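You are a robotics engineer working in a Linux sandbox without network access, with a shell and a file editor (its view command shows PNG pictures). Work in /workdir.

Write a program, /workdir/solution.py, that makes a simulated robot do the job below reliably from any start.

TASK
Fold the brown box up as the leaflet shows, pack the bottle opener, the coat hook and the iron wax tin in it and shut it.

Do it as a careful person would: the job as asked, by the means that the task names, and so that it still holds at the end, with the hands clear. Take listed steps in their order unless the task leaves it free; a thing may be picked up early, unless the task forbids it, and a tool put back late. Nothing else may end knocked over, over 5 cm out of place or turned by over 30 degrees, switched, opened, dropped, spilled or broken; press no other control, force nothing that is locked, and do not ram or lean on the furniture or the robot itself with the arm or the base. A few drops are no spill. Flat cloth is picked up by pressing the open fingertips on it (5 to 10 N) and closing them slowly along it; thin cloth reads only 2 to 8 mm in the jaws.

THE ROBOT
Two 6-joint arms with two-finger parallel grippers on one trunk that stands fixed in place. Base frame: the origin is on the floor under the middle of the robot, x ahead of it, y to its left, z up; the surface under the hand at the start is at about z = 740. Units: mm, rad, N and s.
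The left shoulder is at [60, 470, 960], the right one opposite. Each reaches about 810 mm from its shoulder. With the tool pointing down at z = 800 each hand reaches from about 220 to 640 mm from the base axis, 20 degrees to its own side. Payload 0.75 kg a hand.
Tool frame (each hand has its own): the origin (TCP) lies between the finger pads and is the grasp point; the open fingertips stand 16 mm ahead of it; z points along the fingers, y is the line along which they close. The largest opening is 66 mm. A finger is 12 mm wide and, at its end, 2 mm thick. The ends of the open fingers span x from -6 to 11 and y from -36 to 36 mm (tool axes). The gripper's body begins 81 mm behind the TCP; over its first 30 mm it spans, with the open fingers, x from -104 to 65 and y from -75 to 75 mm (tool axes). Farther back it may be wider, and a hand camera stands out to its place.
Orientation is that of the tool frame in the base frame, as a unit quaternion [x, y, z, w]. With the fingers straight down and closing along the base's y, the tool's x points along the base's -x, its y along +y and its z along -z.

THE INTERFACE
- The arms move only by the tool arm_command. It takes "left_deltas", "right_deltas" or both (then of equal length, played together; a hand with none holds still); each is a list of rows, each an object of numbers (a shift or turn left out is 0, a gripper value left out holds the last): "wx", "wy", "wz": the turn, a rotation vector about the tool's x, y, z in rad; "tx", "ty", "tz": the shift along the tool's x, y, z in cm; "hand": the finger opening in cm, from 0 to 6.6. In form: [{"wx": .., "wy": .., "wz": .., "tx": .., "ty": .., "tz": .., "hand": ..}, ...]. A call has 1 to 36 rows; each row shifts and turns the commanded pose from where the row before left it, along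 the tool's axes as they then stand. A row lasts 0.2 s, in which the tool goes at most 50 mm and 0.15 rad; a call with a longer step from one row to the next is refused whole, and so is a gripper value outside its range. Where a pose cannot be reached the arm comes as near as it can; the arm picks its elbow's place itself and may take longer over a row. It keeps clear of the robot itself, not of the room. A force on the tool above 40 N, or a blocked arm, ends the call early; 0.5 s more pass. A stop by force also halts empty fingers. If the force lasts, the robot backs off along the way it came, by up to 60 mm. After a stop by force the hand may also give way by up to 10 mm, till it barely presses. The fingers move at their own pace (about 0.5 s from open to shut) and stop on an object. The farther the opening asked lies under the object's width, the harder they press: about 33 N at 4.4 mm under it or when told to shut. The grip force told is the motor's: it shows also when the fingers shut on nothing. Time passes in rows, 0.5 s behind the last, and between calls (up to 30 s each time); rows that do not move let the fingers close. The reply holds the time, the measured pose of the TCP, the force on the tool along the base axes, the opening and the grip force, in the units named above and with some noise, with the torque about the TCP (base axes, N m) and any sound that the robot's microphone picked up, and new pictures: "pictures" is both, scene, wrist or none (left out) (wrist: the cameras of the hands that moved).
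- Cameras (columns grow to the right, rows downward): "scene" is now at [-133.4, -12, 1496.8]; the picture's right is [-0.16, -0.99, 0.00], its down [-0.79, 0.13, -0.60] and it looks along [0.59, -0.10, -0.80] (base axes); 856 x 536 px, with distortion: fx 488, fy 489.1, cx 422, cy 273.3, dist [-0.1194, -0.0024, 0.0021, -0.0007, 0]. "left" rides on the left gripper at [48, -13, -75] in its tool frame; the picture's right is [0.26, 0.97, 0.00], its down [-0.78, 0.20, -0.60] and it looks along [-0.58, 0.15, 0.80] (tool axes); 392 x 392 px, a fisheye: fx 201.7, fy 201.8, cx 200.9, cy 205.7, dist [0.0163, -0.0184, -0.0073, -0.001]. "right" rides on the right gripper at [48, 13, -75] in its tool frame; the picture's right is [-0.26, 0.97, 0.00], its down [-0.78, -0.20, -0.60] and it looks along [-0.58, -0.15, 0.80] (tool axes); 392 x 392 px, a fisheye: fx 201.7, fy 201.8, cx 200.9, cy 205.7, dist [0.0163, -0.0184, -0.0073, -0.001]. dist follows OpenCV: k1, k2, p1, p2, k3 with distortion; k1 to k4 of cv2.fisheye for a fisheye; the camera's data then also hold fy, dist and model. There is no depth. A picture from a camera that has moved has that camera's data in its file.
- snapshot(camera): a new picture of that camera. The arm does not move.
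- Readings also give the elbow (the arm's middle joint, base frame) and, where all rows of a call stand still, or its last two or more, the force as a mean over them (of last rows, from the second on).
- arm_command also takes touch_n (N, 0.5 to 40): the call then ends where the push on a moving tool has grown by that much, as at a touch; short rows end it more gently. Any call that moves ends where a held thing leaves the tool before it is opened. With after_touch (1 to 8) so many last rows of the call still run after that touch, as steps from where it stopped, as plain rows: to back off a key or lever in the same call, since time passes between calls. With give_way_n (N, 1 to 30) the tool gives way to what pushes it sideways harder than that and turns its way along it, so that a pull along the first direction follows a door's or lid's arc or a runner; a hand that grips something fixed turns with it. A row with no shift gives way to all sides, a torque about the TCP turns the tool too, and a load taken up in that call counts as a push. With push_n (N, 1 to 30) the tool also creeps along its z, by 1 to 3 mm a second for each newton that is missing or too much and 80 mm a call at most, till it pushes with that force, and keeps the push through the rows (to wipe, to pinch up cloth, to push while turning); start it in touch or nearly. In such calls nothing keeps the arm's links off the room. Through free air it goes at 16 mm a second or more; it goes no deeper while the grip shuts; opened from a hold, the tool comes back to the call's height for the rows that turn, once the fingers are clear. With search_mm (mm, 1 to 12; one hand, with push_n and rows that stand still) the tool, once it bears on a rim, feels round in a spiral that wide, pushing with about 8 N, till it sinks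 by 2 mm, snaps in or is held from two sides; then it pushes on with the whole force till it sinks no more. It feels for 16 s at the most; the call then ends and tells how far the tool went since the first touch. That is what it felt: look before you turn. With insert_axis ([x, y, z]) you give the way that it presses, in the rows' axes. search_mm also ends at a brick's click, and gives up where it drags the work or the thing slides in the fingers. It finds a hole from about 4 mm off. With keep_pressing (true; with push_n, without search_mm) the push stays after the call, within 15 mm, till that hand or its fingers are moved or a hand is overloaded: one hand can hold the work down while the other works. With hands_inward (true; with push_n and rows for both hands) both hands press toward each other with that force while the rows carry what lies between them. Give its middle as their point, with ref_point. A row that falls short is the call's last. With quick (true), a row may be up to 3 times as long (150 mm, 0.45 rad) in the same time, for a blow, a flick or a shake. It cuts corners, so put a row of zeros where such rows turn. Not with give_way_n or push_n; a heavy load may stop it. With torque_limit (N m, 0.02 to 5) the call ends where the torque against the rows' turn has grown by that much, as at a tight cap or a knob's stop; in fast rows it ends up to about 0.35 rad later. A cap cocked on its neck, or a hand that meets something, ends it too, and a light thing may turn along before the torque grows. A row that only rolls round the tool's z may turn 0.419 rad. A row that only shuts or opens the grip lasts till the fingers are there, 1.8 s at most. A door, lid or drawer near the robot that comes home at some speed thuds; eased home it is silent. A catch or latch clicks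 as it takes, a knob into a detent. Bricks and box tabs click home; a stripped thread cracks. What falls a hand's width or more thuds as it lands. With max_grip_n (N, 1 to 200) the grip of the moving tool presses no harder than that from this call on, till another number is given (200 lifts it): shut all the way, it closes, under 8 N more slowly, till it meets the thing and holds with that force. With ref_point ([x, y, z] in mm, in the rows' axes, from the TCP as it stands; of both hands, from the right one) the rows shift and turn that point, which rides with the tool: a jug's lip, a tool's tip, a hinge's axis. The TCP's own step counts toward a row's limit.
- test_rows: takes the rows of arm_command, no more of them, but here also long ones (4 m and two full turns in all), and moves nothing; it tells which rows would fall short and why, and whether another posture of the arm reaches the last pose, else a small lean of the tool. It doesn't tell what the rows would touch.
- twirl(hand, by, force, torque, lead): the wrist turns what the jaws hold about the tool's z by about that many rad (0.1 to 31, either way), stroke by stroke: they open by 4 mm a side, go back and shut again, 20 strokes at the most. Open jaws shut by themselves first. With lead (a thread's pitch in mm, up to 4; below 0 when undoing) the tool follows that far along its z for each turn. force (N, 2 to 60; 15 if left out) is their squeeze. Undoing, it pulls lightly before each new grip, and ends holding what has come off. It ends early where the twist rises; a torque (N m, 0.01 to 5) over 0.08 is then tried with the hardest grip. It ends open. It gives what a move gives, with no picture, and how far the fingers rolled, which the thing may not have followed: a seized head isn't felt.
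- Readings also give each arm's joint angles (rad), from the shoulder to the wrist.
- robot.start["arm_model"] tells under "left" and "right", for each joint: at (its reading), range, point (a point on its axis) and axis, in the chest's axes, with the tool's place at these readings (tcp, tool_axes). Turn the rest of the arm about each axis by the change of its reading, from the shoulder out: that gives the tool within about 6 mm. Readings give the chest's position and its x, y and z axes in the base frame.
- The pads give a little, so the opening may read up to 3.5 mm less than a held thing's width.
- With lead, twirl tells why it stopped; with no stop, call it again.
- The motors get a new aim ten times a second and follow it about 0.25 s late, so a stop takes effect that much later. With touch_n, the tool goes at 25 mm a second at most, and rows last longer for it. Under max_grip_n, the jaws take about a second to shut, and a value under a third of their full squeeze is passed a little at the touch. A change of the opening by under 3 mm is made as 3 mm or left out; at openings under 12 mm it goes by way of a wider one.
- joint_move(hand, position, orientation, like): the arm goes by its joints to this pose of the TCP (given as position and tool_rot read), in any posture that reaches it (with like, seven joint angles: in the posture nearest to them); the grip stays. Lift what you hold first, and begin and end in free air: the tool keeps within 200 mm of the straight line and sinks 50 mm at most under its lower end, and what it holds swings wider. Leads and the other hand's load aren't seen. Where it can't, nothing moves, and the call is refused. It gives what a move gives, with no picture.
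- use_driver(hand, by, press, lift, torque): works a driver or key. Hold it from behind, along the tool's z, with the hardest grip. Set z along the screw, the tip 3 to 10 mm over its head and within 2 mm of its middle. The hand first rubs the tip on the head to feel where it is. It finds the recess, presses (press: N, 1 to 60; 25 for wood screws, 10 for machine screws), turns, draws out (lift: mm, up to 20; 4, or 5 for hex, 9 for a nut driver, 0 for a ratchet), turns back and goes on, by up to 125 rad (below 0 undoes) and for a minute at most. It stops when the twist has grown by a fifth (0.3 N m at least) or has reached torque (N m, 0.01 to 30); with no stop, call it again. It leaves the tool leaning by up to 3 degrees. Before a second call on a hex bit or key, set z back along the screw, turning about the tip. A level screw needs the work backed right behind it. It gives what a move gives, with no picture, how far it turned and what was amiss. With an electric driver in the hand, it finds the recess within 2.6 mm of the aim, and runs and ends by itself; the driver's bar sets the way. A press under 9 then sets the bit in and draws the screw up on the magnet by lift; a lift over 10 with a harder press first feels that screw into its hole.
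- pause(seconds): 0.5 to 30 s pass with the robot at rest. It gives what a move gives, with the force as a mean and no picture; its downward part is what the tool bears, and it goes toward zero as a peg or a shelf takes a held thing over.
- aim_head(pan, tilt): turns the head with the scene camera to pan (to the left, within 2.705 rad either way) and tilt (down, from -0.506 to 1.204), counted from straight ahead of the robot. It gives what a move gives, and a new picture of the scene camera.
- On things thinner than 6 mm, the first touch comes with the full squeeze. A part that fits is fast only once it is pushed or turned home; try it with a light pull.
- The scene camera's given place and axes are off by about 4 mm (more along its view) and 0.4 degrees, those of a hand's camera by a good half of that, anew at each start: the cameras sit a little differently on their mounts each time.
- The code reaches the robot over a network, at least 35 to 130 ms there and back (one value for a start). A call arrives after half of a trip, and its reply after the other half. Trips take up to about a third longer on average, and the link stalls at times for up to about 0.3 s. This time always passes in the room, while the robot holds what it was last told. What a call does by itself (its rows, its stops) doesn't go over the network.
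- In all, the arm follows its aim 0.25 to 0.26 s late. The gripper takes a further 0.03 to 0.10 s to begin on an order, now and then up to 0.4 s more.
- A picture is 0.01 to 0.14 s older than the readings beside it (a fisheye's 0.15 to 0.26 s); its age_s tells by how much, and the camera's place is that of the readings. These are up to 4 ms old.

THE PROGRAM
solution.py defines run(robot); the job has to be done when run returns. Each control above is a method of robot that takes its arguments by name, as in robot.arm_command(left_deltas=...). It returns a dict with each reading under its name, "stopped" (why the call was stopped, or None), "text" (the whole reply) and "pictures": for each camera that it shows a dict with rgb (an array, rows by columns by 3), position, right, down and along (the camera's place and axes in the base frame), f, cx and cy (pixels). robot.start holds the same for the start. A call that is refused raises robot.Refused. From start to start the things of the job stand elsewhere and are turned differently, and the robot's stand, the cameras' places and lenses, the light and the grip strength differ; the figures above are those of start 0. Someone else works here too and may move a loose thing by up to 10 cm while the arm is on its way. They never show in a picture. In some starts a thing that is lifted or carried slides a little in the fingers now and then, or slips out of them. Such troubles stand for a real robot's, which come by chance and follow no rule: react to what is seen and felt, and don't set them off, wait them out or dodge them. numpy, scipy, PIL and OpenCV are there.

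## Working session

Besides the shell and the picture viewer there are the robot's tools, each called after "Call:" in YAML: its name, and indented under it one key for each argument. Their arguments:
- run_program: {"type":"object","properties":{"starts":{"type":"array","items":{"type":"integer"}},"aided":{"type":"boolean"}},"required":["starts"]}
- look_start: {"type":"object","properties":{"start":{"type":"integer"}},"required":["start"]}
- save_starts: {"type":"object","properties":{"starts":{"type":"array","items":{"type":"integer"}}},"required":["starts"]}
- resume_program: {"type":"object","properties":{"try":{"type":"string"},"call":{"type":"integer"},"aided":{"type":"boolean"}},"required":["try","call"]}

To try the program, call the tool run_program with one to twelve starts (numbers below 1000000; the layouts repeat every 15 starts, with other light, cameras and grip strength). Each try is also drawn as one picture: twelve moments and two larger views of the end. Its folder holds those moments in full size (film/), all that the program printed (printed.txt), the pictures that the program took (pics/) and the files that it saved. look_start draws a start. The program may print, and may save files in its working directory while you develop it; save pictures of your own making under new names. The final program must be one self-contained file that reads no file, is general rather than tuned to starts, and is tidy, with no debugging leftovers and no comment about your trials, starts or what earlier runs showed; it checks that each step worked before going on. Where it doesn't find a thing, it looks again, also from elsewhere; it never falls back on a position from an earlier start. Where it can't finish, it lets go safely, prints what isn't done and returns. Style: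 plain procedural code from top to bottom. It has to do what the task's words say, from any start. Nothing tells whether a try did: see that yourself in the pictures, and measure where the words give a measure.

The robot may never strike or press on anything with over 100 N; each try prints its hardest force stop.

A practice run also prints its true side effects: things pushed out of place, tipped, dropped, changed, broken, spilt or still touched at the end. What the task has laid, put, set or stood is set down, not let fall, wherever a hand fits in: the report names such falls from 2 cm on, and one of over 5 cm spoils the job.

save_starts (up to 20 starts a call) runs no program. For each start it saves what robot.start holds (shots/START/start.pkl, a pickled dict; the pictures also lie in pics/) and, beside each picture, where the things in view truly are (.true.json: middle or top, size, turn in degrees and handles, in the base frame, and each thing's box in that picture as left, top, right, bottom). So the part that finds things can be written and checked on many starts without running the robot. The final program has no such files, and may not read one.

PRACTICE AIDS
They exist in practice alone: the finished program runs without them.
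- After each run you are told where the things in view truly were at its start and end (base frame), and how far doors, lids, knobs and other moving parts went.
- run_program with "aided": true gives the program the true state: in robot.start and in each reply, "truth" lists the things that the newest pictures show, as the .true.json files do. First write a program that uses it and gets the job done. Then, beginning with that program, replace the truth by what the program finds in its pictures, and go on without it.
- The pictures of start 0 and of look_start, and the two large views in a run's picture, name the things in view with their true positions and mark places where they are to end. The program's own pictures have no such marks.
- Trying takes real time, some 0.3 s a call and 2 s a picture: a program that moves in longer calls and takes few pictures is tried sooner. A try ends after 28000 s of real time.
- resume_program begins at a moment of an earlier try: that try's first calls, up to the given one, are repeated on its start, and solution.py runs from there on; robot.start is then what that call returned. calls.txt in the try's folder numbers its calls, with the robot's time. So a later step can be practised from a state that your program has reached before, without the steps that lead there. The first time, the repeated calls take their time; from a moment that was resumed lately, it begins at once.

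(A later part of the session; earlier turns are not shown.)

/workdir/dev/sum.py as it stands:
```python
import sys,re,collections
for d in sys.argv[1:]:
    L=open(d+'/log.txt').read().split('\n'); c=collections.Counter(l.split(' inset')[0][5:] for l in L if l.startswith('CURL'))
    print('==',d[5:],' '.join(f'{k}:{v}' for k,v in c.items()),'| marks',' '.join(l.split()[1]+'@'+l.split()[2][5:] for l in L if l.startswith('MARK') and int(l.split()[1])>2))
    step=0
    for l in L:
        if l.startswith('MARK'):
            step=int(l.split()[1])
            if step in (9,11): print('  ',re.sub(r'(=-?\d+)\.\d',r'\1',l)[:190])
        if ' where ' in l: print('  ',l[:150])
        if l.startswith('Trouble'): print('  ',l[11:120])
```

Call:
run_program:
  starts: [16,19,22,17,29]
  aided: true

```text
start 16: the program ran to its end; ended at 1697 s after 974 calls; force stops 1, the hardest at 40 N; side effects: none; picture: runs/076_start16/film.png
truly, at the start (base frame, mm): brown box middle [424.0, 103.0, 741.0], turned 31.0 degrees; bottle opener middle [426.0, -146.0, 748.0], turned -125.0 degrees; brown box inside top [423.0, 105.0, 743.0], turned 31.0 degrees; coat hook middle [578.0, -239.0, 749.0], turned -35.0 degrees; iron wax tin middle [378.0, -281.0, 749.0], turned 72.0 degrees; brown box left side middle [324.0, 44.0, 741.0], turned to 0.0 degrees (shut 90.0, open 0.0); brown box left back ear middle [273.0, 130.0, 741.0], turned to 0.0 degrees (shut 90.0, open 0.0); brown box back wall middle [372.0, 190.0, 741.0], turned to -0.0 degrees (shut 90.0, open 0.0); brown box left front ear middle [377.0, -44.0, 741.0], turned to -0.0 degrees (shut 90.0, open 0.0); brown box left lid wing middle [230.0, 221.0, 741.0], turned to 0.0 degrees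 (shut 90.0, open 0.0); brown box front wall middle [476.0, 16.0, 741.0], turned to -0.0 degrees (shut 90.0, open 0.0); brown box lid middle [323.0, 273.0, 741.0], turned to -0.0 degrees (shut 90.0, open 0.0); brown box wall top middle [490.0, -8.0, 741.0], turned to -0.0 degrees (shut 90.0, open 0.0); brown box right side middle [524.0, 163.0, 741.0], turned to 0.0 degrees (shut 90.0, open 0.0); brown box right back ear middle [472.0, 249.0, 741.0], turned to 0.0 degrees (shut 90.0, open 0.0); brown box inner wall middle [504.0, -31.0, 741.0], turned to -0.0 degrees (shut 90.0, open 0.0)
truly, at the end (base frame, mm): brown box middle [357.0, -57.0, 741.0], turned 26.0 degrees; bottle opener middle [311.0, -73.0, 751.0], turned 113.0 degrees; brown box inside top [356.0, -55.0, 743.0], turned 26.0 degrees; coat hook middle [374.0, -35.0, 752.0], turned -63.0 degrees; iron wax tin middle [362.0, -72.0, 752.0], turned -171.0 degrees; brown box wall top middle [389.0, -123.0, 791.0], turned to 80.5 degrees (shut 90.0, open 0.0); brown box front wall middle [391.0, -125.0, 766.0], turned to 89.5 degrees (shut 90.0, open 0.0); brown box inner wall middle [388.0, -119.0, 768.0], turned to 98.6 degrees (shut 90.0, open 0.0); brown box left side middle [274.0, -97.0, 766.0], turned to 89.3 degrees (shut 90.0, open 0.0); brown box right lid wing middle [403.0, 43.0, 847.0], turned to 95.4 degrees (shut 90.0, open 0.0); brown box lid flap middle [332.0, -7.0, 933.0], turned to 24.9 degrees (shut 90.0, open 0.0); brown box left lid wing middle [249.0, -34.0, 847.0], turned to 91.4 degrees (shut 90.0, open 0.0); scrap tray middle [477.0, -680.0, 752.0], turned -90.0 degrees; brown box lid middle [318.0, 22.0, 849.0], turned to 53.5 degrees (shut 90.0, open 0.0); brown box right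 back ear middle [382.0, 37.0, 766.0], turned to 91.1 degrees (shut 90.0, open 0.0); brown box back wall middle [316.0, 26.0, 761.0], turned to 52.1 degrees (shut 90.0, open 0.0)
truly, parts that move: brown box left side turns from 90 (shut) to 0 (open) degrees: 0 at the start, 0 to 148.2 on the way, 89.3 at the end; brown box left back ear turns from 90 (shut) to 0 (open) degrees: 0 at the start, -27.9 to 158.2 on the way, 91.8 at the end; brown box back wall turns from 90 (shut) to 0 (open) degrees: -0 at the start, -0.7 to 90.6 on the way, 52.1 at the end; brown box left front ear turns from 90 (shut) to 0 (open) degrees: -0 at the start, -27.8 to 148.4 on the way, 89.6 at the end; brown box left lid wing turns from 90 (shut) to 0 (open) degrees: 0 at the start, 0 to 155.8 on the way, 91.4 at the end; brown box front wall turns from 90 (shut) to 0 (open) degrees: -0 at the start, -8.3 to 90.5 on the way, 89.5 at the end; brown box lid turns from 90 (shut) to 0 (open) degrees: -0 at the start, -0.4 to 88.3 on the way, 53.5 at the end; brown box wall top turns from 90 (shut) to 0 (open) degrees: -0 at the start, -2.5 to 97.9 on the way, 80.5 at the end
Trouble in folding the ears: the far back ear was missed
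Trouble in folding the flap and wings: the left arm was stopped on its way
Trouble in shutting the lid: the lid does not stay shut
Trouble in shutting the lid: the lid does not stay shut
Trouble in shutting the lid: the lid does not stay shut
Trouble in shutting the lid: the left hand cannot reach [277. -91. 842.]
Trouble in shutting the lid: the left hand cannot reach [277. -92. 842.]
Trouble in shutting the lid: the left hand cannot reach [278. -92. 842.]
Not done: shutting the lid

start 19: the program ran to its end; ended at 865 s after 487 calls; force stops 1, the hardest at 42 N; side effects: none; picture: runs/076_start19/film.png
truly, at the start (base frame, mm): brown box middle [441.0, 74.0, 741.0], turned 15.0 degrees; bottle opener middle [479.0, -175.0, 748.0], turned 7.0 degrees; brown box inside top [441.0, 76.0, 743.0], turned 15.0 degrees; coat hook middle [613.0, -243.0, 749.0], turned 113.0 degrees; iron wax tin middle [413.0, -295.0, 749.0], turned 102.0 degrees; brown box left back ear middle [303.0, 142.0, 741.0], turned to 0.0 degrees (shut 90.0, open 0.0); brown box left side middle [329.0, 44.0, 741.0], turned to 0.0 degrees (shut 90.0, open 0.0); brown box back wall middle [415.0, 172.0, 741.0], turned to -0.0 degrees (shut 90.0, open 0.0); brown box left lid wing middle [288.0, 241.0, 741.0], turned to 0.0 degrees (shut 90.0, open 0.0); brown box left front ear middle [356.0, -55.0, 741.0], turned to -0.0 degrees (shut 90.0, open 0.0); brown box lid middle [391.0, 265.0, 741.0], turned to 0.0 degrees (shut 90.0, open 0.0); brown box front wall middle [467.0, -24.0, 741.0], turned to -0.0 degrees (shut 90.0, open 0.0); brown box wall top middle [475.0, -51.0, 741.0], turned to -0.0 degrees (shut 90.0, open 0.0); brown box right back ear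 middle [528.0, 201.0, 741.0], turned to 0.0 degrees (shut 90.0, open 0.0); brown box right side middle [554.0, 104.0, 741.0], turned to 0.0 degrees (shut 90.0, open 0.0); brown box inner wall middle [482.0, -77.0, 741.0], turned to -0.0 degrees (shut 90.0, open 0.0)
truly, at the end (base frame, mm): brown box middle [364.0, 102.0, 741.0], turned -3.0 degrees; bottle opener middle [479.0, -175.0, 748.0], turned 7.0 degrees; brown box inside top [364.0, 104.0, 743.0], turned -3.0 degrees; coat hook middle [613.0, -243.0, 749.0], turned 113.0 degrees; iron wax tin middle [413.0, -295.0, 749.0], turned 102.0 degrees; brown box lid flap middle [378.0, 391.0, 742.0], turned to 0.1 degrees (shut 90.0, open 0.0); brown box lid middle [373.0, 299.0, 742.0], turned to -0.0 degrees (shut 90.0, open 0.0); brown box left lid wing middle [268.0, 307.0, 742.0], turned to 0.3 degrees (shut 90.0, open 0.0); brown box left back ear middle [259.0, 201.0, 766.0], turned to -41.1 degrees (shut 90.0, open 0.0); brown box right lid wing middle [479.0, 297.0, 742.0], turned to 0.2 degrees (shut 90.0, open 0.0); brown box back wall middle [369.0, 203.0, 742.0], turned to 0.0 degrees (shut 90.0, open 0.0); brown box right back ear middle [433.0, 171.0, 768.0], turned to 92.6 degrees (shut 90.0, open 0.0); brown box left side middle [272.0, 107.0, 766.0], turned to 89.7 degrees (shut 90.0, open 0.0); brown box right side middle [457.0, 98.0, 766.0], turned to 86.5 degrees (shut 90.0, open 0.0); brown box inner wall middle [357.0, -54.0, 742.0], turned to 0.0 degrees (shut 90.0, open 0.0); scrap tray middle [477.0, -730.0, 752.0], turned -90.0 degrees
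truly, parts that move: brown box left back ear turns from 90 (shut) to 0 (open) degrees: 0 at the start, -74.5 to 0.1 on the way, -41.1 at the end; brown box left side turns from 90 (shut) to 0 (open) degrees: 0 at the start, 0 to 159.6 on the way, 89.7 at the end; brown box back wall turns from 90 (shut) to 0 (open) degrees: -0 at the start, -0.8 to 0.3 on the way, 0 at the end; brown box left lid wing turns from 90 (shut) to 0 (open) degrees: 0 at the start, 0 to 0.4 on the way, 0.3 at the end; brown box left front ear turns from 90 (shut) to 0 (open) degrees: -0 at the start, -74.5 to -0 on the way, -40.7 at the end; brown box lid turns from 90 (shut) to 0 (open) degrees: 0 at the start, -0.3 to 0.1 on the way, -0 at the end; brown box front wall turns from 90 (shut) to 0 (open) degrees: -0 at the start, -1.2 to 0.7 on the way, 0 at the end; brown box wall top turns from 90 (shut) to 0 (open) degrees: -0 at the start, -0.2 to 0.2 on the way, -0.1 at the end
Trouble in folding the sides: the left arm was stopped on its way
Trouble in folding the ears: the near front ear was missed
Trouble in folding the ears: the near front ear was missed
Trouble in folding the ears: the near front ear was missed
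Trouble in folding the ears: the near front ear was missed
Trouble in folding the ears: the near front ear was missed
Trouble in folding the ears: the near front ear was missed
Not done: folding the ears, raising the front wall, locking the front wall, folding the flap and wings, raising the rear wall, packing the things, shutting the lid

start 22: the program ran to its end; ended at 814 s after 442 calls; force stops 0; side effects: none; picture: runs/076_start22/film.png
truly, at the start (base frame, mm): brown box middle [323.0, 109.0, 741.0], turned 2.0 degrees; bottle opener middle [255.0, -104.0, 748.0], turned 165.0 degrees; brown box inside top [323.0, 111.0, 743.0], turned 2.0 degrees; coat hook middle [462.0, -233.0, 749.0], turned 172.0 degrees; iron wax tin middle [338.0, -226.0, 749.0], turned -113.0 degrees; brown box left side middle [207.0, 106.0, 741.0], turned to 0.0 degrees (shut 90.0, open 0.0); brown box back wall middle [320.0, 211.0, 741.0], turned to -0.0 degrees (shut 90.0, open 0.0); brown box front wall middle [326.0, 8.0, 741.0], turned to -0.0 degrees (shut 90.0, open 0.0); brown box left back ear middle [204.0, 206.0, 741.0], turned to 0.0 degrees (shut 90.0, open 0.0); brown box left front ear middle [211.0, 3.0, 741.0], turned to -0.0 degrees (shut 90.0, open 0.0); brown box wall top middle [327.0, -20.0, 741.0], turned to -0.0 degrees (shut 90.0, open 0.0); brown box inner wall middle [328.0, -47.0, 741.0], turned to -0.0 degrees (shut 90.0, open 0.0); brown box right side middle [439.0, 113.0, 741.0], turned to 0.0 degrees (shut 90.0, open 0.0); brown box right back ear middle [436.0, 214.0, 741.0], turned to 0.0 degrees (shut 90.0, open 0.0); brown box right front ear middle [442.0, 11.0, 741.0], turned to -0.0 degrees (shut 90.0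, open 0.0); brown box lid middle [317.0, 306.0, 741.0], turned to 0.0 degrees (shut 90.0, open 0.0)
truly, at the end (base frame, mm): brown box middle [366.0, 98.0, 742.0], turned -3.0 degrees; bottle opener middle [255.0, -104.0, 748.0], turned 165.0 degrees; brown box inside top [366.0, 100.0, 743.0], turned -3.0 degrees; coat hook middle [462.0, -233.0, 749.0], turned 172.0 degrees; iron wax tin middle [338.0, -226.0, 749.0], turned -113.0 degrees; brown box lid flap middle [383.0, 387.0, 742.0], turned to 0.0 degrees (shut 90.0, open 0.0); brown box left lid wing middle [272.0, 305.0, 742.0], turned to 0.2 degrees (shut 90.0, open 0.0); brown box lid middle [377.0, 295.0, 741.0], turned to -0.0 degrees (shut 90.0, open 0.0); brown box left back ear middle [262.0, 199.0, 766.0], turned to -39.9 degrees (shut 90.0, open 0.0); brown box right lid wing middle [483.0, 292.0, 742.0], turned to 0.2 degrees (shut 90.0, open 0.0); brown box back wall middle [372.0, 200.0, 741.0], turned to 0.0 degrees (shut 90.0, open 0.0); brown box right back ear middle [436.0, 166.0, 768.0], turned to 92.5 degrees (shut 90.0, open 0.0); brown box left side middle [274.0, 104.0, 766.0], turned to 89.2 degrees (shut 90.0, open 0.0); scrap tray middle [377.0, -680.0, 752.0], turned -90.0 degrees; brown box right side middle [459.0, 93.0, 766.0], turned to 86.5 degrees (shut 90.0, open 0.0); brown box inner wall middle [357.0, -58.0, 742.0], turned to 0.0 degrees (shut 90.0, open 0.0)
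truly, parts that move: brown box left side turns from 90 (shut) to 0 (open) degrees: 0 at the start, 0 to 159.2 on the way, 89.2 at the end; brown box back wall turns from 90 (shut) to 0 (open) degrees: -0 at the start, -0.8 to 0.4 on the way, 0 at the end; brown box front wall turns from 90 (shut) to 0 (open) degrees: -0 at the start, -1 to 0.3 on the way, -0 at the end; brown box left back ear turns from 90 (shut) to 0 (open) degrees: 0 at the start, -73.3 to 0.1 on the way, -39.9 at the end; brown box left front ear turns from 90 (shut) to 0 (open) degrees: -0 at the start, -73.3 to -0 on the way, -40.6 at the end; brown box wall top turns from 90 (shut) to 0 (open) degrees: -0 at the start, -0.2 to 0.4 on the way, -0 at the end; brown box inner wall turns from 90 (shut) to 0 (open) degrees: -0 at the start, -0 to 0.7 on the way, 0 at the end; brown box right side turns from 90 (shut) to 0 (open) degrees: 0 at the start, 0 to 146.3 on the way, 86.5 at the end
Trouble in folding the ears: the near front ear was missed
Trouble in folding the ears: the near front ear was missed
Trouble in folding the ears: the near front ear was missed
Trouble in folding the ears: the near front ear was missed
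Trouble in folding the ears: the near front ear was missed
Trouble in folding the ears: the near front ear was missed
Not done: folding the ears, raising the front wall, locking the front wall, folding the flap and wings, raising the rear wall, packing the things, shutting the lid

start 17: the program ran to its end; ended at 1212 s after 706 calls; force stops 1, the hardest at 41 N; side effects: none; picture: runs/076_start17/film.png
truly, at the start (base frame, mm): brown box middle [448.0, 73.0, 741.0], turned -21.0 degrees; bottle opener middle [345.0, -273.0, 748.0], turned -87.0 degrees; brown box inside top [448.0, 75.0, 743.0], turned -21.0 degrees; coat hook middle [529.0, -336.0, 749.0], turned 5.0 degrees; iron wax tin middle [459.0, -231.0, 749.0], turned 28.0 degrees; brown box left side middle [339.0, 114.0, 741.0], turned to 0.0 degrees (shut 90.0, open 0.0); brown box left front ear middle [303.0, 18.0, 741.0], turned to -0.0 degrees (shut 90.0, open 0.0); brown box left back ear middle [375.0, 208.0, 741.0], turned to 0.0 degrees (shut 90.0, open 0.0); brown box front wall middle [412.0, -22.0, 741.0], turned to -0.0 degrees (shut 90.0, open 0.0); brown box wall top middle [402.0, -48.0, 741.0], turned to -0.0 degrees (shut 90.0, open 0.0); brown box back wall middle [483.0, 168.0, 741.0], turned to -0.0 degrees (shut 90.0, open 0.0); brown box inner wall middle [392.0, -73.0, 741.0], turned to 0.0 degrees (shut 90.0, open 0.0); brown box left lid wing middle [420.0, 298.0, 741.0], turned to 0.0 degrees (shut 90.0, open 0.0); brown box right side middle [556.0, 32.0, 741.0], turned to 0.0 degrees (shut 90.0, open 0.0); brown box right front ear middle [520.0, -64.0, 741.0], turned to -0.0 degrees (shut 90.0, open 0.0); brown box lid middle [517.0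, 258.0, 741.0], turned to 0.0 degrees (shut 90.0, open 0.0)
truly, at the end (base frame, mm): brown box middle [341.0, 37.0, 741.0], turned 0.0 degrees; bottle opener middle [293.0, 40.0, 751.0], turned 90.0 degrees; brown box inside top [341.0, 38.0, 743.0], turned 0.0 degrees; iron wax tin middle [341.0, 17.0, 752.0], turned 119.0 degrees; brown box back wall middle [342.0, 114.0, 766.0], turned to 87.9 degrees (shut 90.0, open 0.0); brown box left back ear middle [277.0, 110.0, 766.0], turned to 89.9 degrees (shut 90.0, open 0.0); brown box right back ear middle [406.0, 108.0, 766.0], turned to 92.8 degrees (shut 90.0, open 0.0); brown box lid middle [341.0, 44.0, 787.0], turned to 94.6 degrees (shut 90.0, open 0.0); brown box wall top middle [341.0, -37.0, 791.0], turned to 81.1 degrees (shut 90.0, open 0.0); brown box left lid wing middle [254.0, 42.0, 768.0], turned to 90.5 degrees (shut 90.0, open 0.0); brown box front wall middle [341.0, -40.0, 766.0], turned to 89.5 degrees (shut 90.0, open 0.0); brown box right lid wing middle [428.0, 41.0, 768.0], turned to 91.2 degrees (shut 90.0, open 0.0); brown box inner wall middle [341.0, -33.0, 767.0], turned to 98.1 degrees (shut 90.0, open 0.0); brown box left side middle [250.0, 37.0, 766.0], turned to 89.7 degrees (shut 90.0, open 0.0); brown box right side middle [433.0, 36.0, 766.0], turned to 89.8 degrees (shut 90.0, open 0.0)
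truly, parts that move: brown box left side turns from 90 (shut) to 0 (open) degrees: 0 at the start, 0 to 148.6 on the way, 89.7 at the end; brown box left front ear turns from 90 (shut) to 0 (open) degrees: -0 at the start, -29 to 146.8 on the way, 89.6 at the end; brown box left back ear turns from 90 (shut) to 0 (open) degrees: 0 at the start, -29.5 to 158.2 on the way, 89.9 at the end; brown box front wall turns from 90 (shut) to 0 (open) degrees: -0 at the start, -1.5 to 90.6 on the way, 89.5 at the end; brown box wall top turns from 90 (shut) to 0 (open) degrees: -0 at the start, -0.2 to 98.4 on the way, 81.1 at the end; brown box back wall turns from 90 (shut) to 0 (open) degrees: -0 at the start, -0.9 to 90.6 on the way, 87.9 at the end; brown box inner wall turns from 90 (shut) to 0 (open) degrees: 0 at the start, 0 to 108.7 on the way, 98.1 at the end; brown box left lid wing turns from 90 (shut) to 0 (open) degrees: 0 at the start, 0 to 152.6 on the way, 90.5 at the end
Trouble in folding the sides: the left arm was stopped on its way
The box is folded, packed and shut.

start 29: the program ran to its end; ended at 2268 s after 1364 calls; force stops 0; side effects: none; picture: runs/076_start29/film.png
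truly, at the start (base frame, mm): brown box middle [431.0, 166.0, 741.0], turned 5.0 degrees; bottle opener middle [318.0, -108.0, 748.0], turned -123.0 degrees; brown box inside top [431.0, 168.0, 743.0], turned 5.0 degrees; coat hook middle [366.0, -299.0, 749.0], turned 46.0 degrees; iron wax tin middle [504.0, -215.0, 749.0], turned 140.0 degrees; brown box left side middle [315.0, 157.0, 741.0], turned to 0.0 degrees (shut 90.0, open 0.0); brown box left front ear middle [323.0, 55.0, 741.0], turned to -0.0 degrees (shut 90.0, open 0.0); brown box front wall middle [439.0, 65.0, 741.0], turned to -0.0 degrees (shut 90.0, open 0.0); brown box wall top middle [441.0, 37.0, 741.0], turned to -0.0 degrees (shut 90.0, open 0.0); brown box inner wall middle [443.0, 10.0, 741.0], turned to 0.0 degrees (shut 90.0, open 0.0); brown box left back ear middle [307.0, 257.0, 741.0], turned to 0.0 degrees (shut 90.0, open 0.0); brown box back wall middle [423.0, 267.0, 741.0], turned to -0.0 degrees (shut 90.0, open 0.0); brown box right side middle [546.0, 175.0, 741.0], turned to 0.0 degrees (shut 90.0, open 0.0); brown box right front ear middle [555.0, 73.0, 741.0], turned to -0.0 degrees (shut 90.0, open 0.0); brown box left lid wing middle [309.0, 357.0, 741.0], turned to 0.0 degrees (shut 90.0, open 0.0); brown box right back ear middle [538.0, 276.0, 741.0], turned to 0.0 degrees (shut 90.0, open 0.0)
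truly, at the end (base frame, mm): brown box middle [358.0, -59.0, 741.0], turned 22.0 degrees; bottle opener middle [312.0, -76.0, 751.0], turned 111.0 degrees; brown box inside top [358.0, -58.0, 743.0], turned 22.0 degrees; coat hook middle [378.0, -43.0, 752.0], turned -67.0 degrees; iron wax tin middle [362.0, -75.0, 752.0], turned -108.0 degrees; brown box wall top middle [386.0, -127.0, 791.0], turned to 83.0 degrees (shut 90.0, open 0.0); brown box front wall middle [388.0, -130.0, 766.0], turned to 89.5 degrees (shut 90.0, open 0.0); brown box inner wall middle [385.0, -124.0, 767.0], turned to 96.1 degrees (shut 90.0, open 0.0); scrap tray middle [427.0, -680.0, 752.0], turned -90.0 degrees; brown box left side middle [274.0, -94.0, 766.0], turned to 89.7 degrees (shut 90.0, open 0.0); brown box lid flap middle [337.0, -8.0, 934.0], turned to 21.4 degrees (shut 90.0, open 0.0); brown box right lid wing middle [411.0, 36.0, 847.0], turned to 96.3 degrees (shut 90.0, open 0.0); brown box lid middle [325.0, 21.0, 849.0], turned to 53.9 degrees (shut 90.0, open 0.0); brown box left lid wing middle [252.0, -29.0, 847.0], turned to 90.9 degrees (shut 90.0, open 0.0); brown box right back ear middle [389.0, 34.0, 766.0], turned to 88.1 degrees (shut 90.0, open 0.0); brown box back wall middle [323.0, 26.0, 761.0], turned to 52.0 degrees (shut 90.0, open 0.0)
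truly, parts that move: brown box left side turns from 90 (shut) to 0 (open) degrees: 0 at the start, 0 to 152.1 on the way, 89.7 at the end; brown box left front ear turns from 90 (shut) to 0 (open) degrees: -0 at the start, -43.7 to 147.5 on the way, 89.6 at the end; brown box front wall turns from 90 (shut) to 0 (open) degrees: -0 at the start, -4.3 to 90.5 on the way, 89.5 at the end; brown box wall top turns from 90 (shut) to 0 (open) degrees: -0 at the start, -0.2 to 98.4 on the way, 83 at the end; brown box inner wall turns from 90 (shut) to 0 (open) degrees: 0 at the start, -1.3 to 109.4 on the way, 96.1 at the end; brown box left back ear turns from 90 (shut) to 0 (open) degrees: 0 at the start, -44.1 to 157.2 on the way, 88.5 at the end; brown box back wall turns from 90 (shut) to 0 (open) degrees: -0 at the start, -0.9 to 90.6 on the way, 52 at the end; brown box right side turns from 90 (shut) to 0 (open) degrees: 0 at the start, 0 to 155.2 on the way, 89.7 at the end
Trouble in folding the flap and wings: the flap panel does not stay folded
Trouble in folding the flap and wings: the flap panel does not stay folded
Trouble in shutting the lid: the lid does not stay shut
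Trouble in shutting the lid: the lid does not stay shut
Trouble in shutting the lid: the left hand cannot reach [278. -92. 842.]
Trouble in shutting the lid: the left hand cannot reach [277. -93. 842.]
Trouble in shutting the lid: the left hand cannot reach [277. -93. 842.]
Trouble in shutting the lid: the left hand cannot reach [277. -93. 842.]
Not done: shutting the lid
```

```bash
cd /workdir; python3 dev/sum.py runs/076_start*
```

```text
== 076_start16 near:2 far:5 top:3 flap:4 near wing:3 far wing:4 | marks 3@77 4@252 5@325 6@419 7@468 8@687 9@717 10@815
   folding the ears: the far back ear was missed
   #283 where ['fold_ears:893', 'fold_ear:831'] 
   folding the flap and wings: the left arm was stopped on its way
   #592 where ['crease_lid:953', 'fold_over:798', 'curl:767', 'roll_hand:744', 'move:279', 'send:233'] 
   MARK 9 call=717 t=1290 box=365,85,0/0/0 back=39 front=89 inner=98 nbe=92 nfe=89 nw=92 near=89 flap=38 fbe=92 ffe=89 fw=95 far=89 top=80
   shutting the lid: the lid does not stay shut
   #855 where ['shut_lid:1028'] 
   shutting the lid: the lid does not stay shut
   #899 where ['shut_lid:1028'] 
   shutting the lid: the lid does not stay shut
   #943 where ['shut_lid:1028'] 
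   shutting the lid: the left hand cannot reach [277. -91. 842.]
   #958 where ['shut_lid:991', 'place_box:722', 'carry_box:705', 'swing:287'] 
   shutting the lid: the left hand cannot reach [277. -92. 842.]
   #964 where ['shut_lid:991', 'place_box:722', 'carry_box:705', 'swing:287'] 
   shutting the lid: the left hand cannot reach [278. -92. 842.]
   #970 where ['shut_lid:991', 'place_box:722', 'carry_box:705', 'swing:287'] 
== 076_start17 near:3 far:4 top:1 flap:2 near wing:2 far wing:3 | marks 3@82 4@252 5@307 6@358 7@406 8@556 9@586 10@666 11@706
   folding the sides: the left arm was stopped on its way
   #112 where ['fold_sides:882', 'fold_over:798', 'curl:767', 'roll_hand:744', 'move:279', 'send:233'] 
   MARK 9 call=586 t=1022 box=365,86,0/-1/0 back=40 front=89 inner=98 nbe=92 nfe=89 nw=90 near=89 flap=57 fbe=92 ffe=89 fw=91 far=88 top=80
   MARK 11 call=706 t=1212 box=341,37,0/0/0 back=87 front=89 inner=98 nbe=89 nfe=89 nw=90 near=89 lid=94 flap=85 fbe=92 ffe=89 fw=91 far=89 top=81
== 076_start19 near:4 far:4 | marks 3@83 4@279
   folding the sides: the left arm was stopped on its way
   #165 where ['fold_sides:882', 'fold_over:798', 'curl:777', 'roll_hand:744', 'move:279', 'send:233'] 
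   folding the ears: the near front ear was missed
   #323 where ['fold_ears:892', 'fold_ear:831'] 
   folding the ears: the near front ear was missed
   #355 where ['fold_ears:892', 'fold_ear:831'] 
   folding the ears: the near front ear was missed
   #387 where ['fold_ears:892', 'fold_ear:831'] 
   folding the ears: the near front ear was missed
   #419 where ['fold_ears:892', 'fold_ear:831'] nfe=-40.8
   folding the ears: the near front ear was missed
   #451 where ['fold_ears:892', 'fold_ear:831'] 
   folding the ears: the near front ear was missed
   #483 where ['fold_ears:892', 'fold_ear:831'] 
== 076_start22 near:4 far:3 | marks 3@83 4@234
   folding the ears: the near front ear was missed
   #278 where ['fold_ears:892', 'fold_ear:831'] 
   folding the ears: the near front ear was missed
   #310 where ['fold_ears:892', 'fold_ear:831'] 
   folding the ears: the near front ear was missed
   #342 where ['fold_ears:892', 'fold_ear:831'] 
   folding the ears: the near front ear was missed
   #374 where ['fold_ears:892', 'fold_ear:831'] 
   folding the ears: the near front ear was missed
   #406 where ['fold_ears:892', 'fold_ear:831'] far=86.6
   folding the ears: the near front ear was missed
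   #438 where ['fold_ears:892', 'fold_ear:831'] 
== 076_start29 near:3 far:5 top:4 flap:25 near wing:3 far wing:4 | marks 3@82 4@245 5@300 6@415 7@466 8@1133 9@1163 10@1243
   folding the flap and wings: the flap panel does not stay folded
   #715 where ['crease_lid:952', 'fold_over:799'] box=364,62,1/-4/0
   folding the flap and wings: the flap panel does not stay folded
   #967 where ['crease_lid:952', 'fold_over:799'] box=363,59,1/-4/0
   MARK 9 call=1163 t=1961 box=364,92,0/0/0 back=36 front=89 inner=97 nbe=91 nfe=89 nw=92 near=89 lid=6 flap=39 fbe=91 ffe=89 fw=96 far=89 top=81
   shutting the lid: the lid does not stay shut
   #1283 where ['shut_lid:1028'] 
   shutting the lid: the lid does not stay shut
   #1327 where ['shut_lid:1028'] 
   shutting the lid: the left hand cannot reach [278. -92. 842.]
   #1342 where ['shut_lid:991', 'place_box:722', 'carry_box:705', 'swing:287'] 
   shutting the lid: the left hand cannot reach [277. -93. 842.]
   #1348 where ['shut_lid:991', 'place_box:722', 'carry_box:705', 'swing:287'] 
   shutting the lid: the left hand cannot reach [277. -93. 842.]
   #1354 where ['shut_lid:991', 'place_box:722', 'carry_box:705', 'swing:287'] 
   shutting the lid: the left hand cannot reach [277. -93. 842.]
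   #1360 where ['shut_lid:991', 'place_box:722', 'carry_box:705', 'swing:287'] 
```

```bash
cd /workdir; ls; wc -l src/*.py dev/harness.py; cat dev/mk.sh; cat src/f_fold.py
```

```text
__pycache__
dev
pics
runs
shots
solution.py
src
src_070
src_ctx8
start0
   75 src/a_head.py
  252 src/b_arm.py
   93 src/c_box.py
  191 src/d_see.py
  113 src/e_prep.py
  223 src/f_fold.py
   82 src/g_shut.py
  228 src/h_pack.py
   33 src/i_run.py
   88 dev/harness.py
 1378 total
cd /workdir && cat src/[a-y]_*.py dev/harness.py ${1:-dev/x.py} > solution.py && python3 -m py_compile solution.py


# ---------------------------------------------------------------- folding

def curl(name, along, length, stage):
    """Pin the level card inside a crease with one left finger, take the edge beyond the crease with the other one and
    roll the hand. Stage 0 lifts the panel, 1 squeezes it right over, 2 lays it flat."""
    _, crease, (du, dv), _ = PANELS[name]
    pin, turn, fold = -(du + dv), -90 * abs(du), fold_of(name)
    roll, force = (36 if name == "top" else 47, 43, 34)[stage], 18 if du < 0 or dv > 0 else 22
    inset = length + 6 if stage == 2 else min(62 - length * np.cos(np.radians(max(fold - 6, 0))), 28 if fold > 70 else 22)
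    at = on_box(crease[0] - inset * du + along * abs(dv), crease[1] - inset * dv + along * abs(du), CARD)
    inward, axis = about_z(box.pose[2]) @ vec(-du, -dv, 0), about_z(box.pose[2]) @ vec(dv, -du, 0)

    def rolled(angle, lean):
        return turned(axis * angle) @ box_axes(turn, -abs(lean * dv), lean * abs(du))

    def roll_hand(*stops, **options):
        left.gap = read_gap(left)
        move(left, *(dict(at=at, axes=rolled(angle, lean), **stop) for angle, stop in stops), finger=pin, **options)

    lean = least_lean(left, lambda lean: [(at - rolled(angle, lean) @ vec(0, 33 * pin, 0), rolled(angle, lean)) for angle in (-6, roll + 5)])
    at[2] += 5.5 * np.sin(np.radians(abs(lean)))
    print('CURL', name, f'inset {inset:.0f} stage {stage} fold {fold:.0f} lean {lean}')
    swing(left, at + vec(0, 0, 85) - 5 * inward, rolled(5, lean), OPEN, pin)
    move(left, dict(at=at + vec(0, 0, 8) - 5 * inward, axes=rolled(-1, lean)), finger=pin, pace=20)
    learn_trim(left)
    move(left, dict(at=at + vec(0, 0, 4)), finger=pin, pace=4)
    DEV.quiet, DEV.all = False, True
    move(left, dict(at=at), dict(push=press(20) + 2 * inward * (stage > 0)), finger=pin, pace=4)
    if stage == 0:
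        # A flat panel's edge is only as high as the card is thick: the outer finger is lowered till the table bears it.
        torques = []
        for angle in np.arange(-1.6, -5.5, -0.4 if fold < 15 else -4):
            move(left, dict(at=at, axes=rolled(angle, lean)), finger=pin)
            torques.append(axis @ job.reply["left_ft_torque"])
            if torques[-1] - min(torques[-3:]) > 0.22 and read_tip(left, pin)[2] - read_tip(left, -pin)[2] > 2:
                break
        print('   tips', read_tip(left, pin)[2] - TABLE, read_tip(left, -pin)[2] - TABLE, f'{angle:.1f}/{torques[-1] - min(torques[-3:]):.2f}')
        # The fingers close no farther than the roll needs, lest the inner one slide into the crease.
        send(left, [dict(hand=(length + 2 + inset / 4 - max(fold, 0) / 6) / 10)] + [{}] * 4, max_grip_n=11)
        roll_hand((angle + 1.5, dict(push=press(force + 3) + inward)), pace=1)
        roll_hand((14, {}), (roll, dict(push=press(force) + inward)), pace=6)
    elif stage == 1:
        send(left, [dict(hand=(inset + 18) / 10)] + [{}] * 5, max_grip_n=6)
        roll_hand((roll / 2, {}), pace=4)
        roll_hand((roll, dict(push=press(force - 6) + 2 * inward)), pace=4)
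        before = OPEN + 3
        while 10.5 < read_gap(left) < before - 2:
            before = read_gap(left)
            roll_hand((roll, dict(gap=max(before - 9, 7.5))), max_grip_n=10)
        if name in ("near", "far") and read_gap(left) < 24:
            roll_hand((roll + 5, dict(gap=2.0)), max_grip_n=20 if inset < 25 else 12)
    else:
        roll_hand(*((angle, dict(gap=gap)) for angle, gap in ((14, 60), (29, 52), (34, 41), (31, 29), (17, 21))), pace=4, max_grip_n=15)
    wait((4, 8, 1.5)[stage])
    dev("held")
    DEV.quiet, DEV.all = True, False
    left.gap = read_gap(left)
    move(left, dict(at=at, push=press(7)), dict(gap=OPEN), dict(axes=rolled(roll / 2, lean), at=at + vec(0, 0, 8), push=press(0)),
         finger=pin, pace=7, max_grip_n=15)
    rise(left, 90)


def fold_over(name, along, length, goal, place):
    """With the box at this place, curl a panel in strokes till it stays folded by `goal` degrees."""
    for stroke in range(12):
        if fold_of(name) < goal:
            locate(left, folds=[name])
        fold = fold_of(name)
        if fold >= goal - max(stroke - 5, 0) * (goal > 50):
            return
        place_box(*place, 28 if stroke else 14)
        curl(name, along + 4 * ((stroke + 1) % 3 - 1), length, int(fold > 30 and goal > 50) + int(fold > 62 and "wing" in name))
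    raise Trouble(f"the {name} panel does not stay folded")


def fold_ear(s, t, furthest):
    """Take an ear between the fingers, turn it in far beyond square and let it set."""
    side = "far" if s > 0 else "near"
    name = f"{side} {'back' if t > 0 else 'front'} ear"
    tilt, rest = 90, 0.63 * (furthest - 10)
    if fold_of(name) >= rest:
        return

    def pose(angle, tilt, lean):
        at = on_panel(name, s * (HALF_LENGTH + 30), t * (EAR_CREASE + 42), -CARD / 2, {name: angle, side: tilt})
        return at, box_axes(s * t * (angle - 90), 0, lean)

    def reached(angle, tilt):
        return dict(zip(("at", "axes"), pose(angle, tilt, least_lean(left, lambda lean: [pose(angle, tilt, lean)]))))

    begin = reached(fold_of(name), fold_of(side))
    way = [reached(angle, tilt) for angle in np.linspace(fold_of(name), furthest, 11)]
    swing(left, begin["at"] - 60 * begin["axes"][:, 2], begin["axes"], 46.0)
    move(left, begin, pace=20)
    learn_trim(left)
    move(left, dict(gap=0.0), max_grip_n=12)
    caught = read_gap(left) > 1.2
    move(left, *way, pace=9)
    wait(7)
    dev("ear", read_gap(left))
    move(left, *(reached(angle, 90) for angle in np.linspace(furthest, rest, 6)[1:]), pace=9)
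    move(left, dict(gap=20.0))
    rise(left, 60)
    if not caught:
        raise Trouble(f"the {name} was missed")
    set_folds({name: rest})


def reach_in(arm, at, axes, gap, finger, back):
    """Bring a fingertip down beside its place, `back` mm (box axes) from it, and then to it."""
    before = at + about_z(box.pose[2]) @ vec(*back)
    swing(arm, before + vec(0, 0, 85), axes, gap, finger)
    move(arm, dict(at=before + vec(0, 0, 8)), finger=finger, pace=20)
    learn_trim(arm)
    move(arm, dict(at=before), dict(at=at), finger=finger, pace=4)


def roll_front():
    """Push the front wall upright, roll the inner wall over the ears with the upper finger and squeeze the two together."""
    def straddle(v, height, inner_v, inner_height, force):
        span = vec(inner_v - v, inner_height - height)
        roll = np.degrees(np.arctan2(span[1], span[0]))
        return dict(at=on_box(0, v, height), axes=box_axes(0, lean * max(1 - roll / 45, 0), -roll), gap=np.linalg.norm(span),
                    push=press(force) + about_z(box.pose[2]) @ vec(0, 1, 0))

    lean = least_lean(right, lambda lean: [(on_box(0, 12 - HALF_WIDTH, 15), box_axes(0, lean, 0))])
    begin = straddle(-165, 27, -140, 76, 0)
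    reach_in(right, begin["at"], begin["axes"], begin["gap"], -1, (0, -30, 0))
    move(right, *(straddle(*stop) for stop in ((-150, 27, -125, 79, 0), (-130, 27, -105, 85, 0), (-108, 29, -84, 88, 0),
                                              (-92, 29, -66, 86, 0.3), (-85, 28, -51, 78, 0.6))), finger=-1, pace=4, max_grip_n=20)
    for stop in ((-83, 28, -42, 67, 1), (-81.5, 27, -38, 53, 1.5), (-80.5, 25, -37, 39, 2.5), (-80, 22, -40, 29, 3), (-79.5, 18, -45.5, 21, 3),
                 (-79, 15, -54, 15, 3)):
        move(right, straddle(*stop), finger=-1, pace=4)
        if read_tip(right, 1)[2] > TABLE + stop[3] + 28:
            raise Trouble("the inner wall is caught on the ears")
    move(right, dict(gap=4), max_grip_n=40)
    # Rocking the hand walks the tabs over the floor to their slots.
    for stroke, roll in enumerate((6, -3) * 5):
        right.gap = read_gap(right)
        if right.gap < 9.5 and stroke > 1:
            break
        move(right, dict(at=on_box(0, -HALF_WIDTH - 2.5, 15), axes=box_axes(0, lean, -roll), push=press(1)), finger=-1, pace=4)
    # The grip is eased, and the inner finger strokes the tabs down into the slots.
    move(right, dict(at=on_box(0, -HALF_WIDTH - 2.5, 15), axes=box_axes(0, lean, 0), push=press(1)), finger=-1, pace=4)
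    wait(2)
    send(right, [dict(hand=0)] + [{}] * 6, max_grip_n=8)
    move(right, dict(at=on_box(0, -HALF_WIDTH - 2.5, 10), push=press(8)), finger=-1, pace=2)
    move(right, dict(at=on_box(0, -HALF_WIDTH - 2.5, 6), push=press(12)), finger=-1, pace=2)
    dev("held")
    right.gap = read_gap(right)
    move(right, dict(push=press(0)), dict(gap=min(right.gap + 18, OPEN)), max_grip_n=20)
    rise(right, 80)


def fold_sides():
    fold_over("near", 10, 48.5, 87.5, (392, 190))
    fold_over("far", 10, 48.5, 87.5, (365, 215))


def fold_ears():
    """The front and rear wall can only rise past ears that stay square by themselves."""
    locate(left)
    place_box(372, 115)
    for s in (1, -1):
        hold_down(right, -45 * s, -168, -90, 30)
        fold_ear(s, -1, 148)
        fold_ear(s, 1, 158)
        let_up(right)
    park(right)


def raise_front():
    """Curl the inner wall's edge off the table, slide a finger under it and stand the whole wall up."""
    job.clicks = 0
    fold_over("top", 5, 52, 11, (365, 170))
    place_box(365, 170, 28)
    hold_down(left, 0, 30, 90, 30)
    way = [on_box(0, -155, 12), on_box(0, -140, 26)] + [on_panel("front", 0, -HALF_WIDTH - 58, 0, dict(front=angle)) for angle in range(40, 91, 10)]
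    DEV.quiet, DEV.all = False, True
    reach_in(right, on_box(0, -166, 3.5), box_axes(0, 0, -45), OPEN, -1, (0, -26, 0))
    for at in way:
        move(right, dict(at=at, push=about_z(box.pose[2]) @ vec(0, 1.2, 0)), finger=-1, pace=5)
    wait(5)
    DEV.quiet, DEV.all = True, False
    move(right, *(dict(at=at, push=press(0)) for at in way[:1:-1]), finger=-1)
    rise(right, 80)
    park(right)
    let_up(left)
    set_folds(dict(front=50))
    locate(left, folds=["front"])
    if fold_of("front") < 30:
        set_folds(dict(top=0))
        raise Trouble("the front wall does not stay up")


def lock_front():
    """The wall is locked once its tabs have clicked and it stands by itself."""
    locate(left)
    place_box(368, 100)
    hold_down(left, 0, 42, 90, 30)
    DEV.quiet, DEV.all = False, True
    roll_front()
    DEV.quiet, DEV.all = True, False
    park(right)
    let_up(left)
    set_folds({"front": 90, "top": 82, "inner": 97, "near": 89, "far": 89, "near front ear": 90, "far front ear": 90})
    locate(left, folds=["front"])
    if fold_of("front") < 80:
        set_folds(dict(front=52, top=52, inner=60))
        job.clicks = 0
        raise Trouble("the front wall does not stand")
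    set_folds(dict(front=90))
    for u in (0, -50, 50):
        if job.clicks < 2:
            DEV.quiet, DEV.all = False, True
            hold_down(left, u, -70.5, 90, 4, 22, WALL + 3.5)
            wait(2)
            let_up(left)
            DEV.quiet, DEV.all = True, False
    if job.clicks < 2:
        raise Trouble("the front wall's tabs are not home")
```

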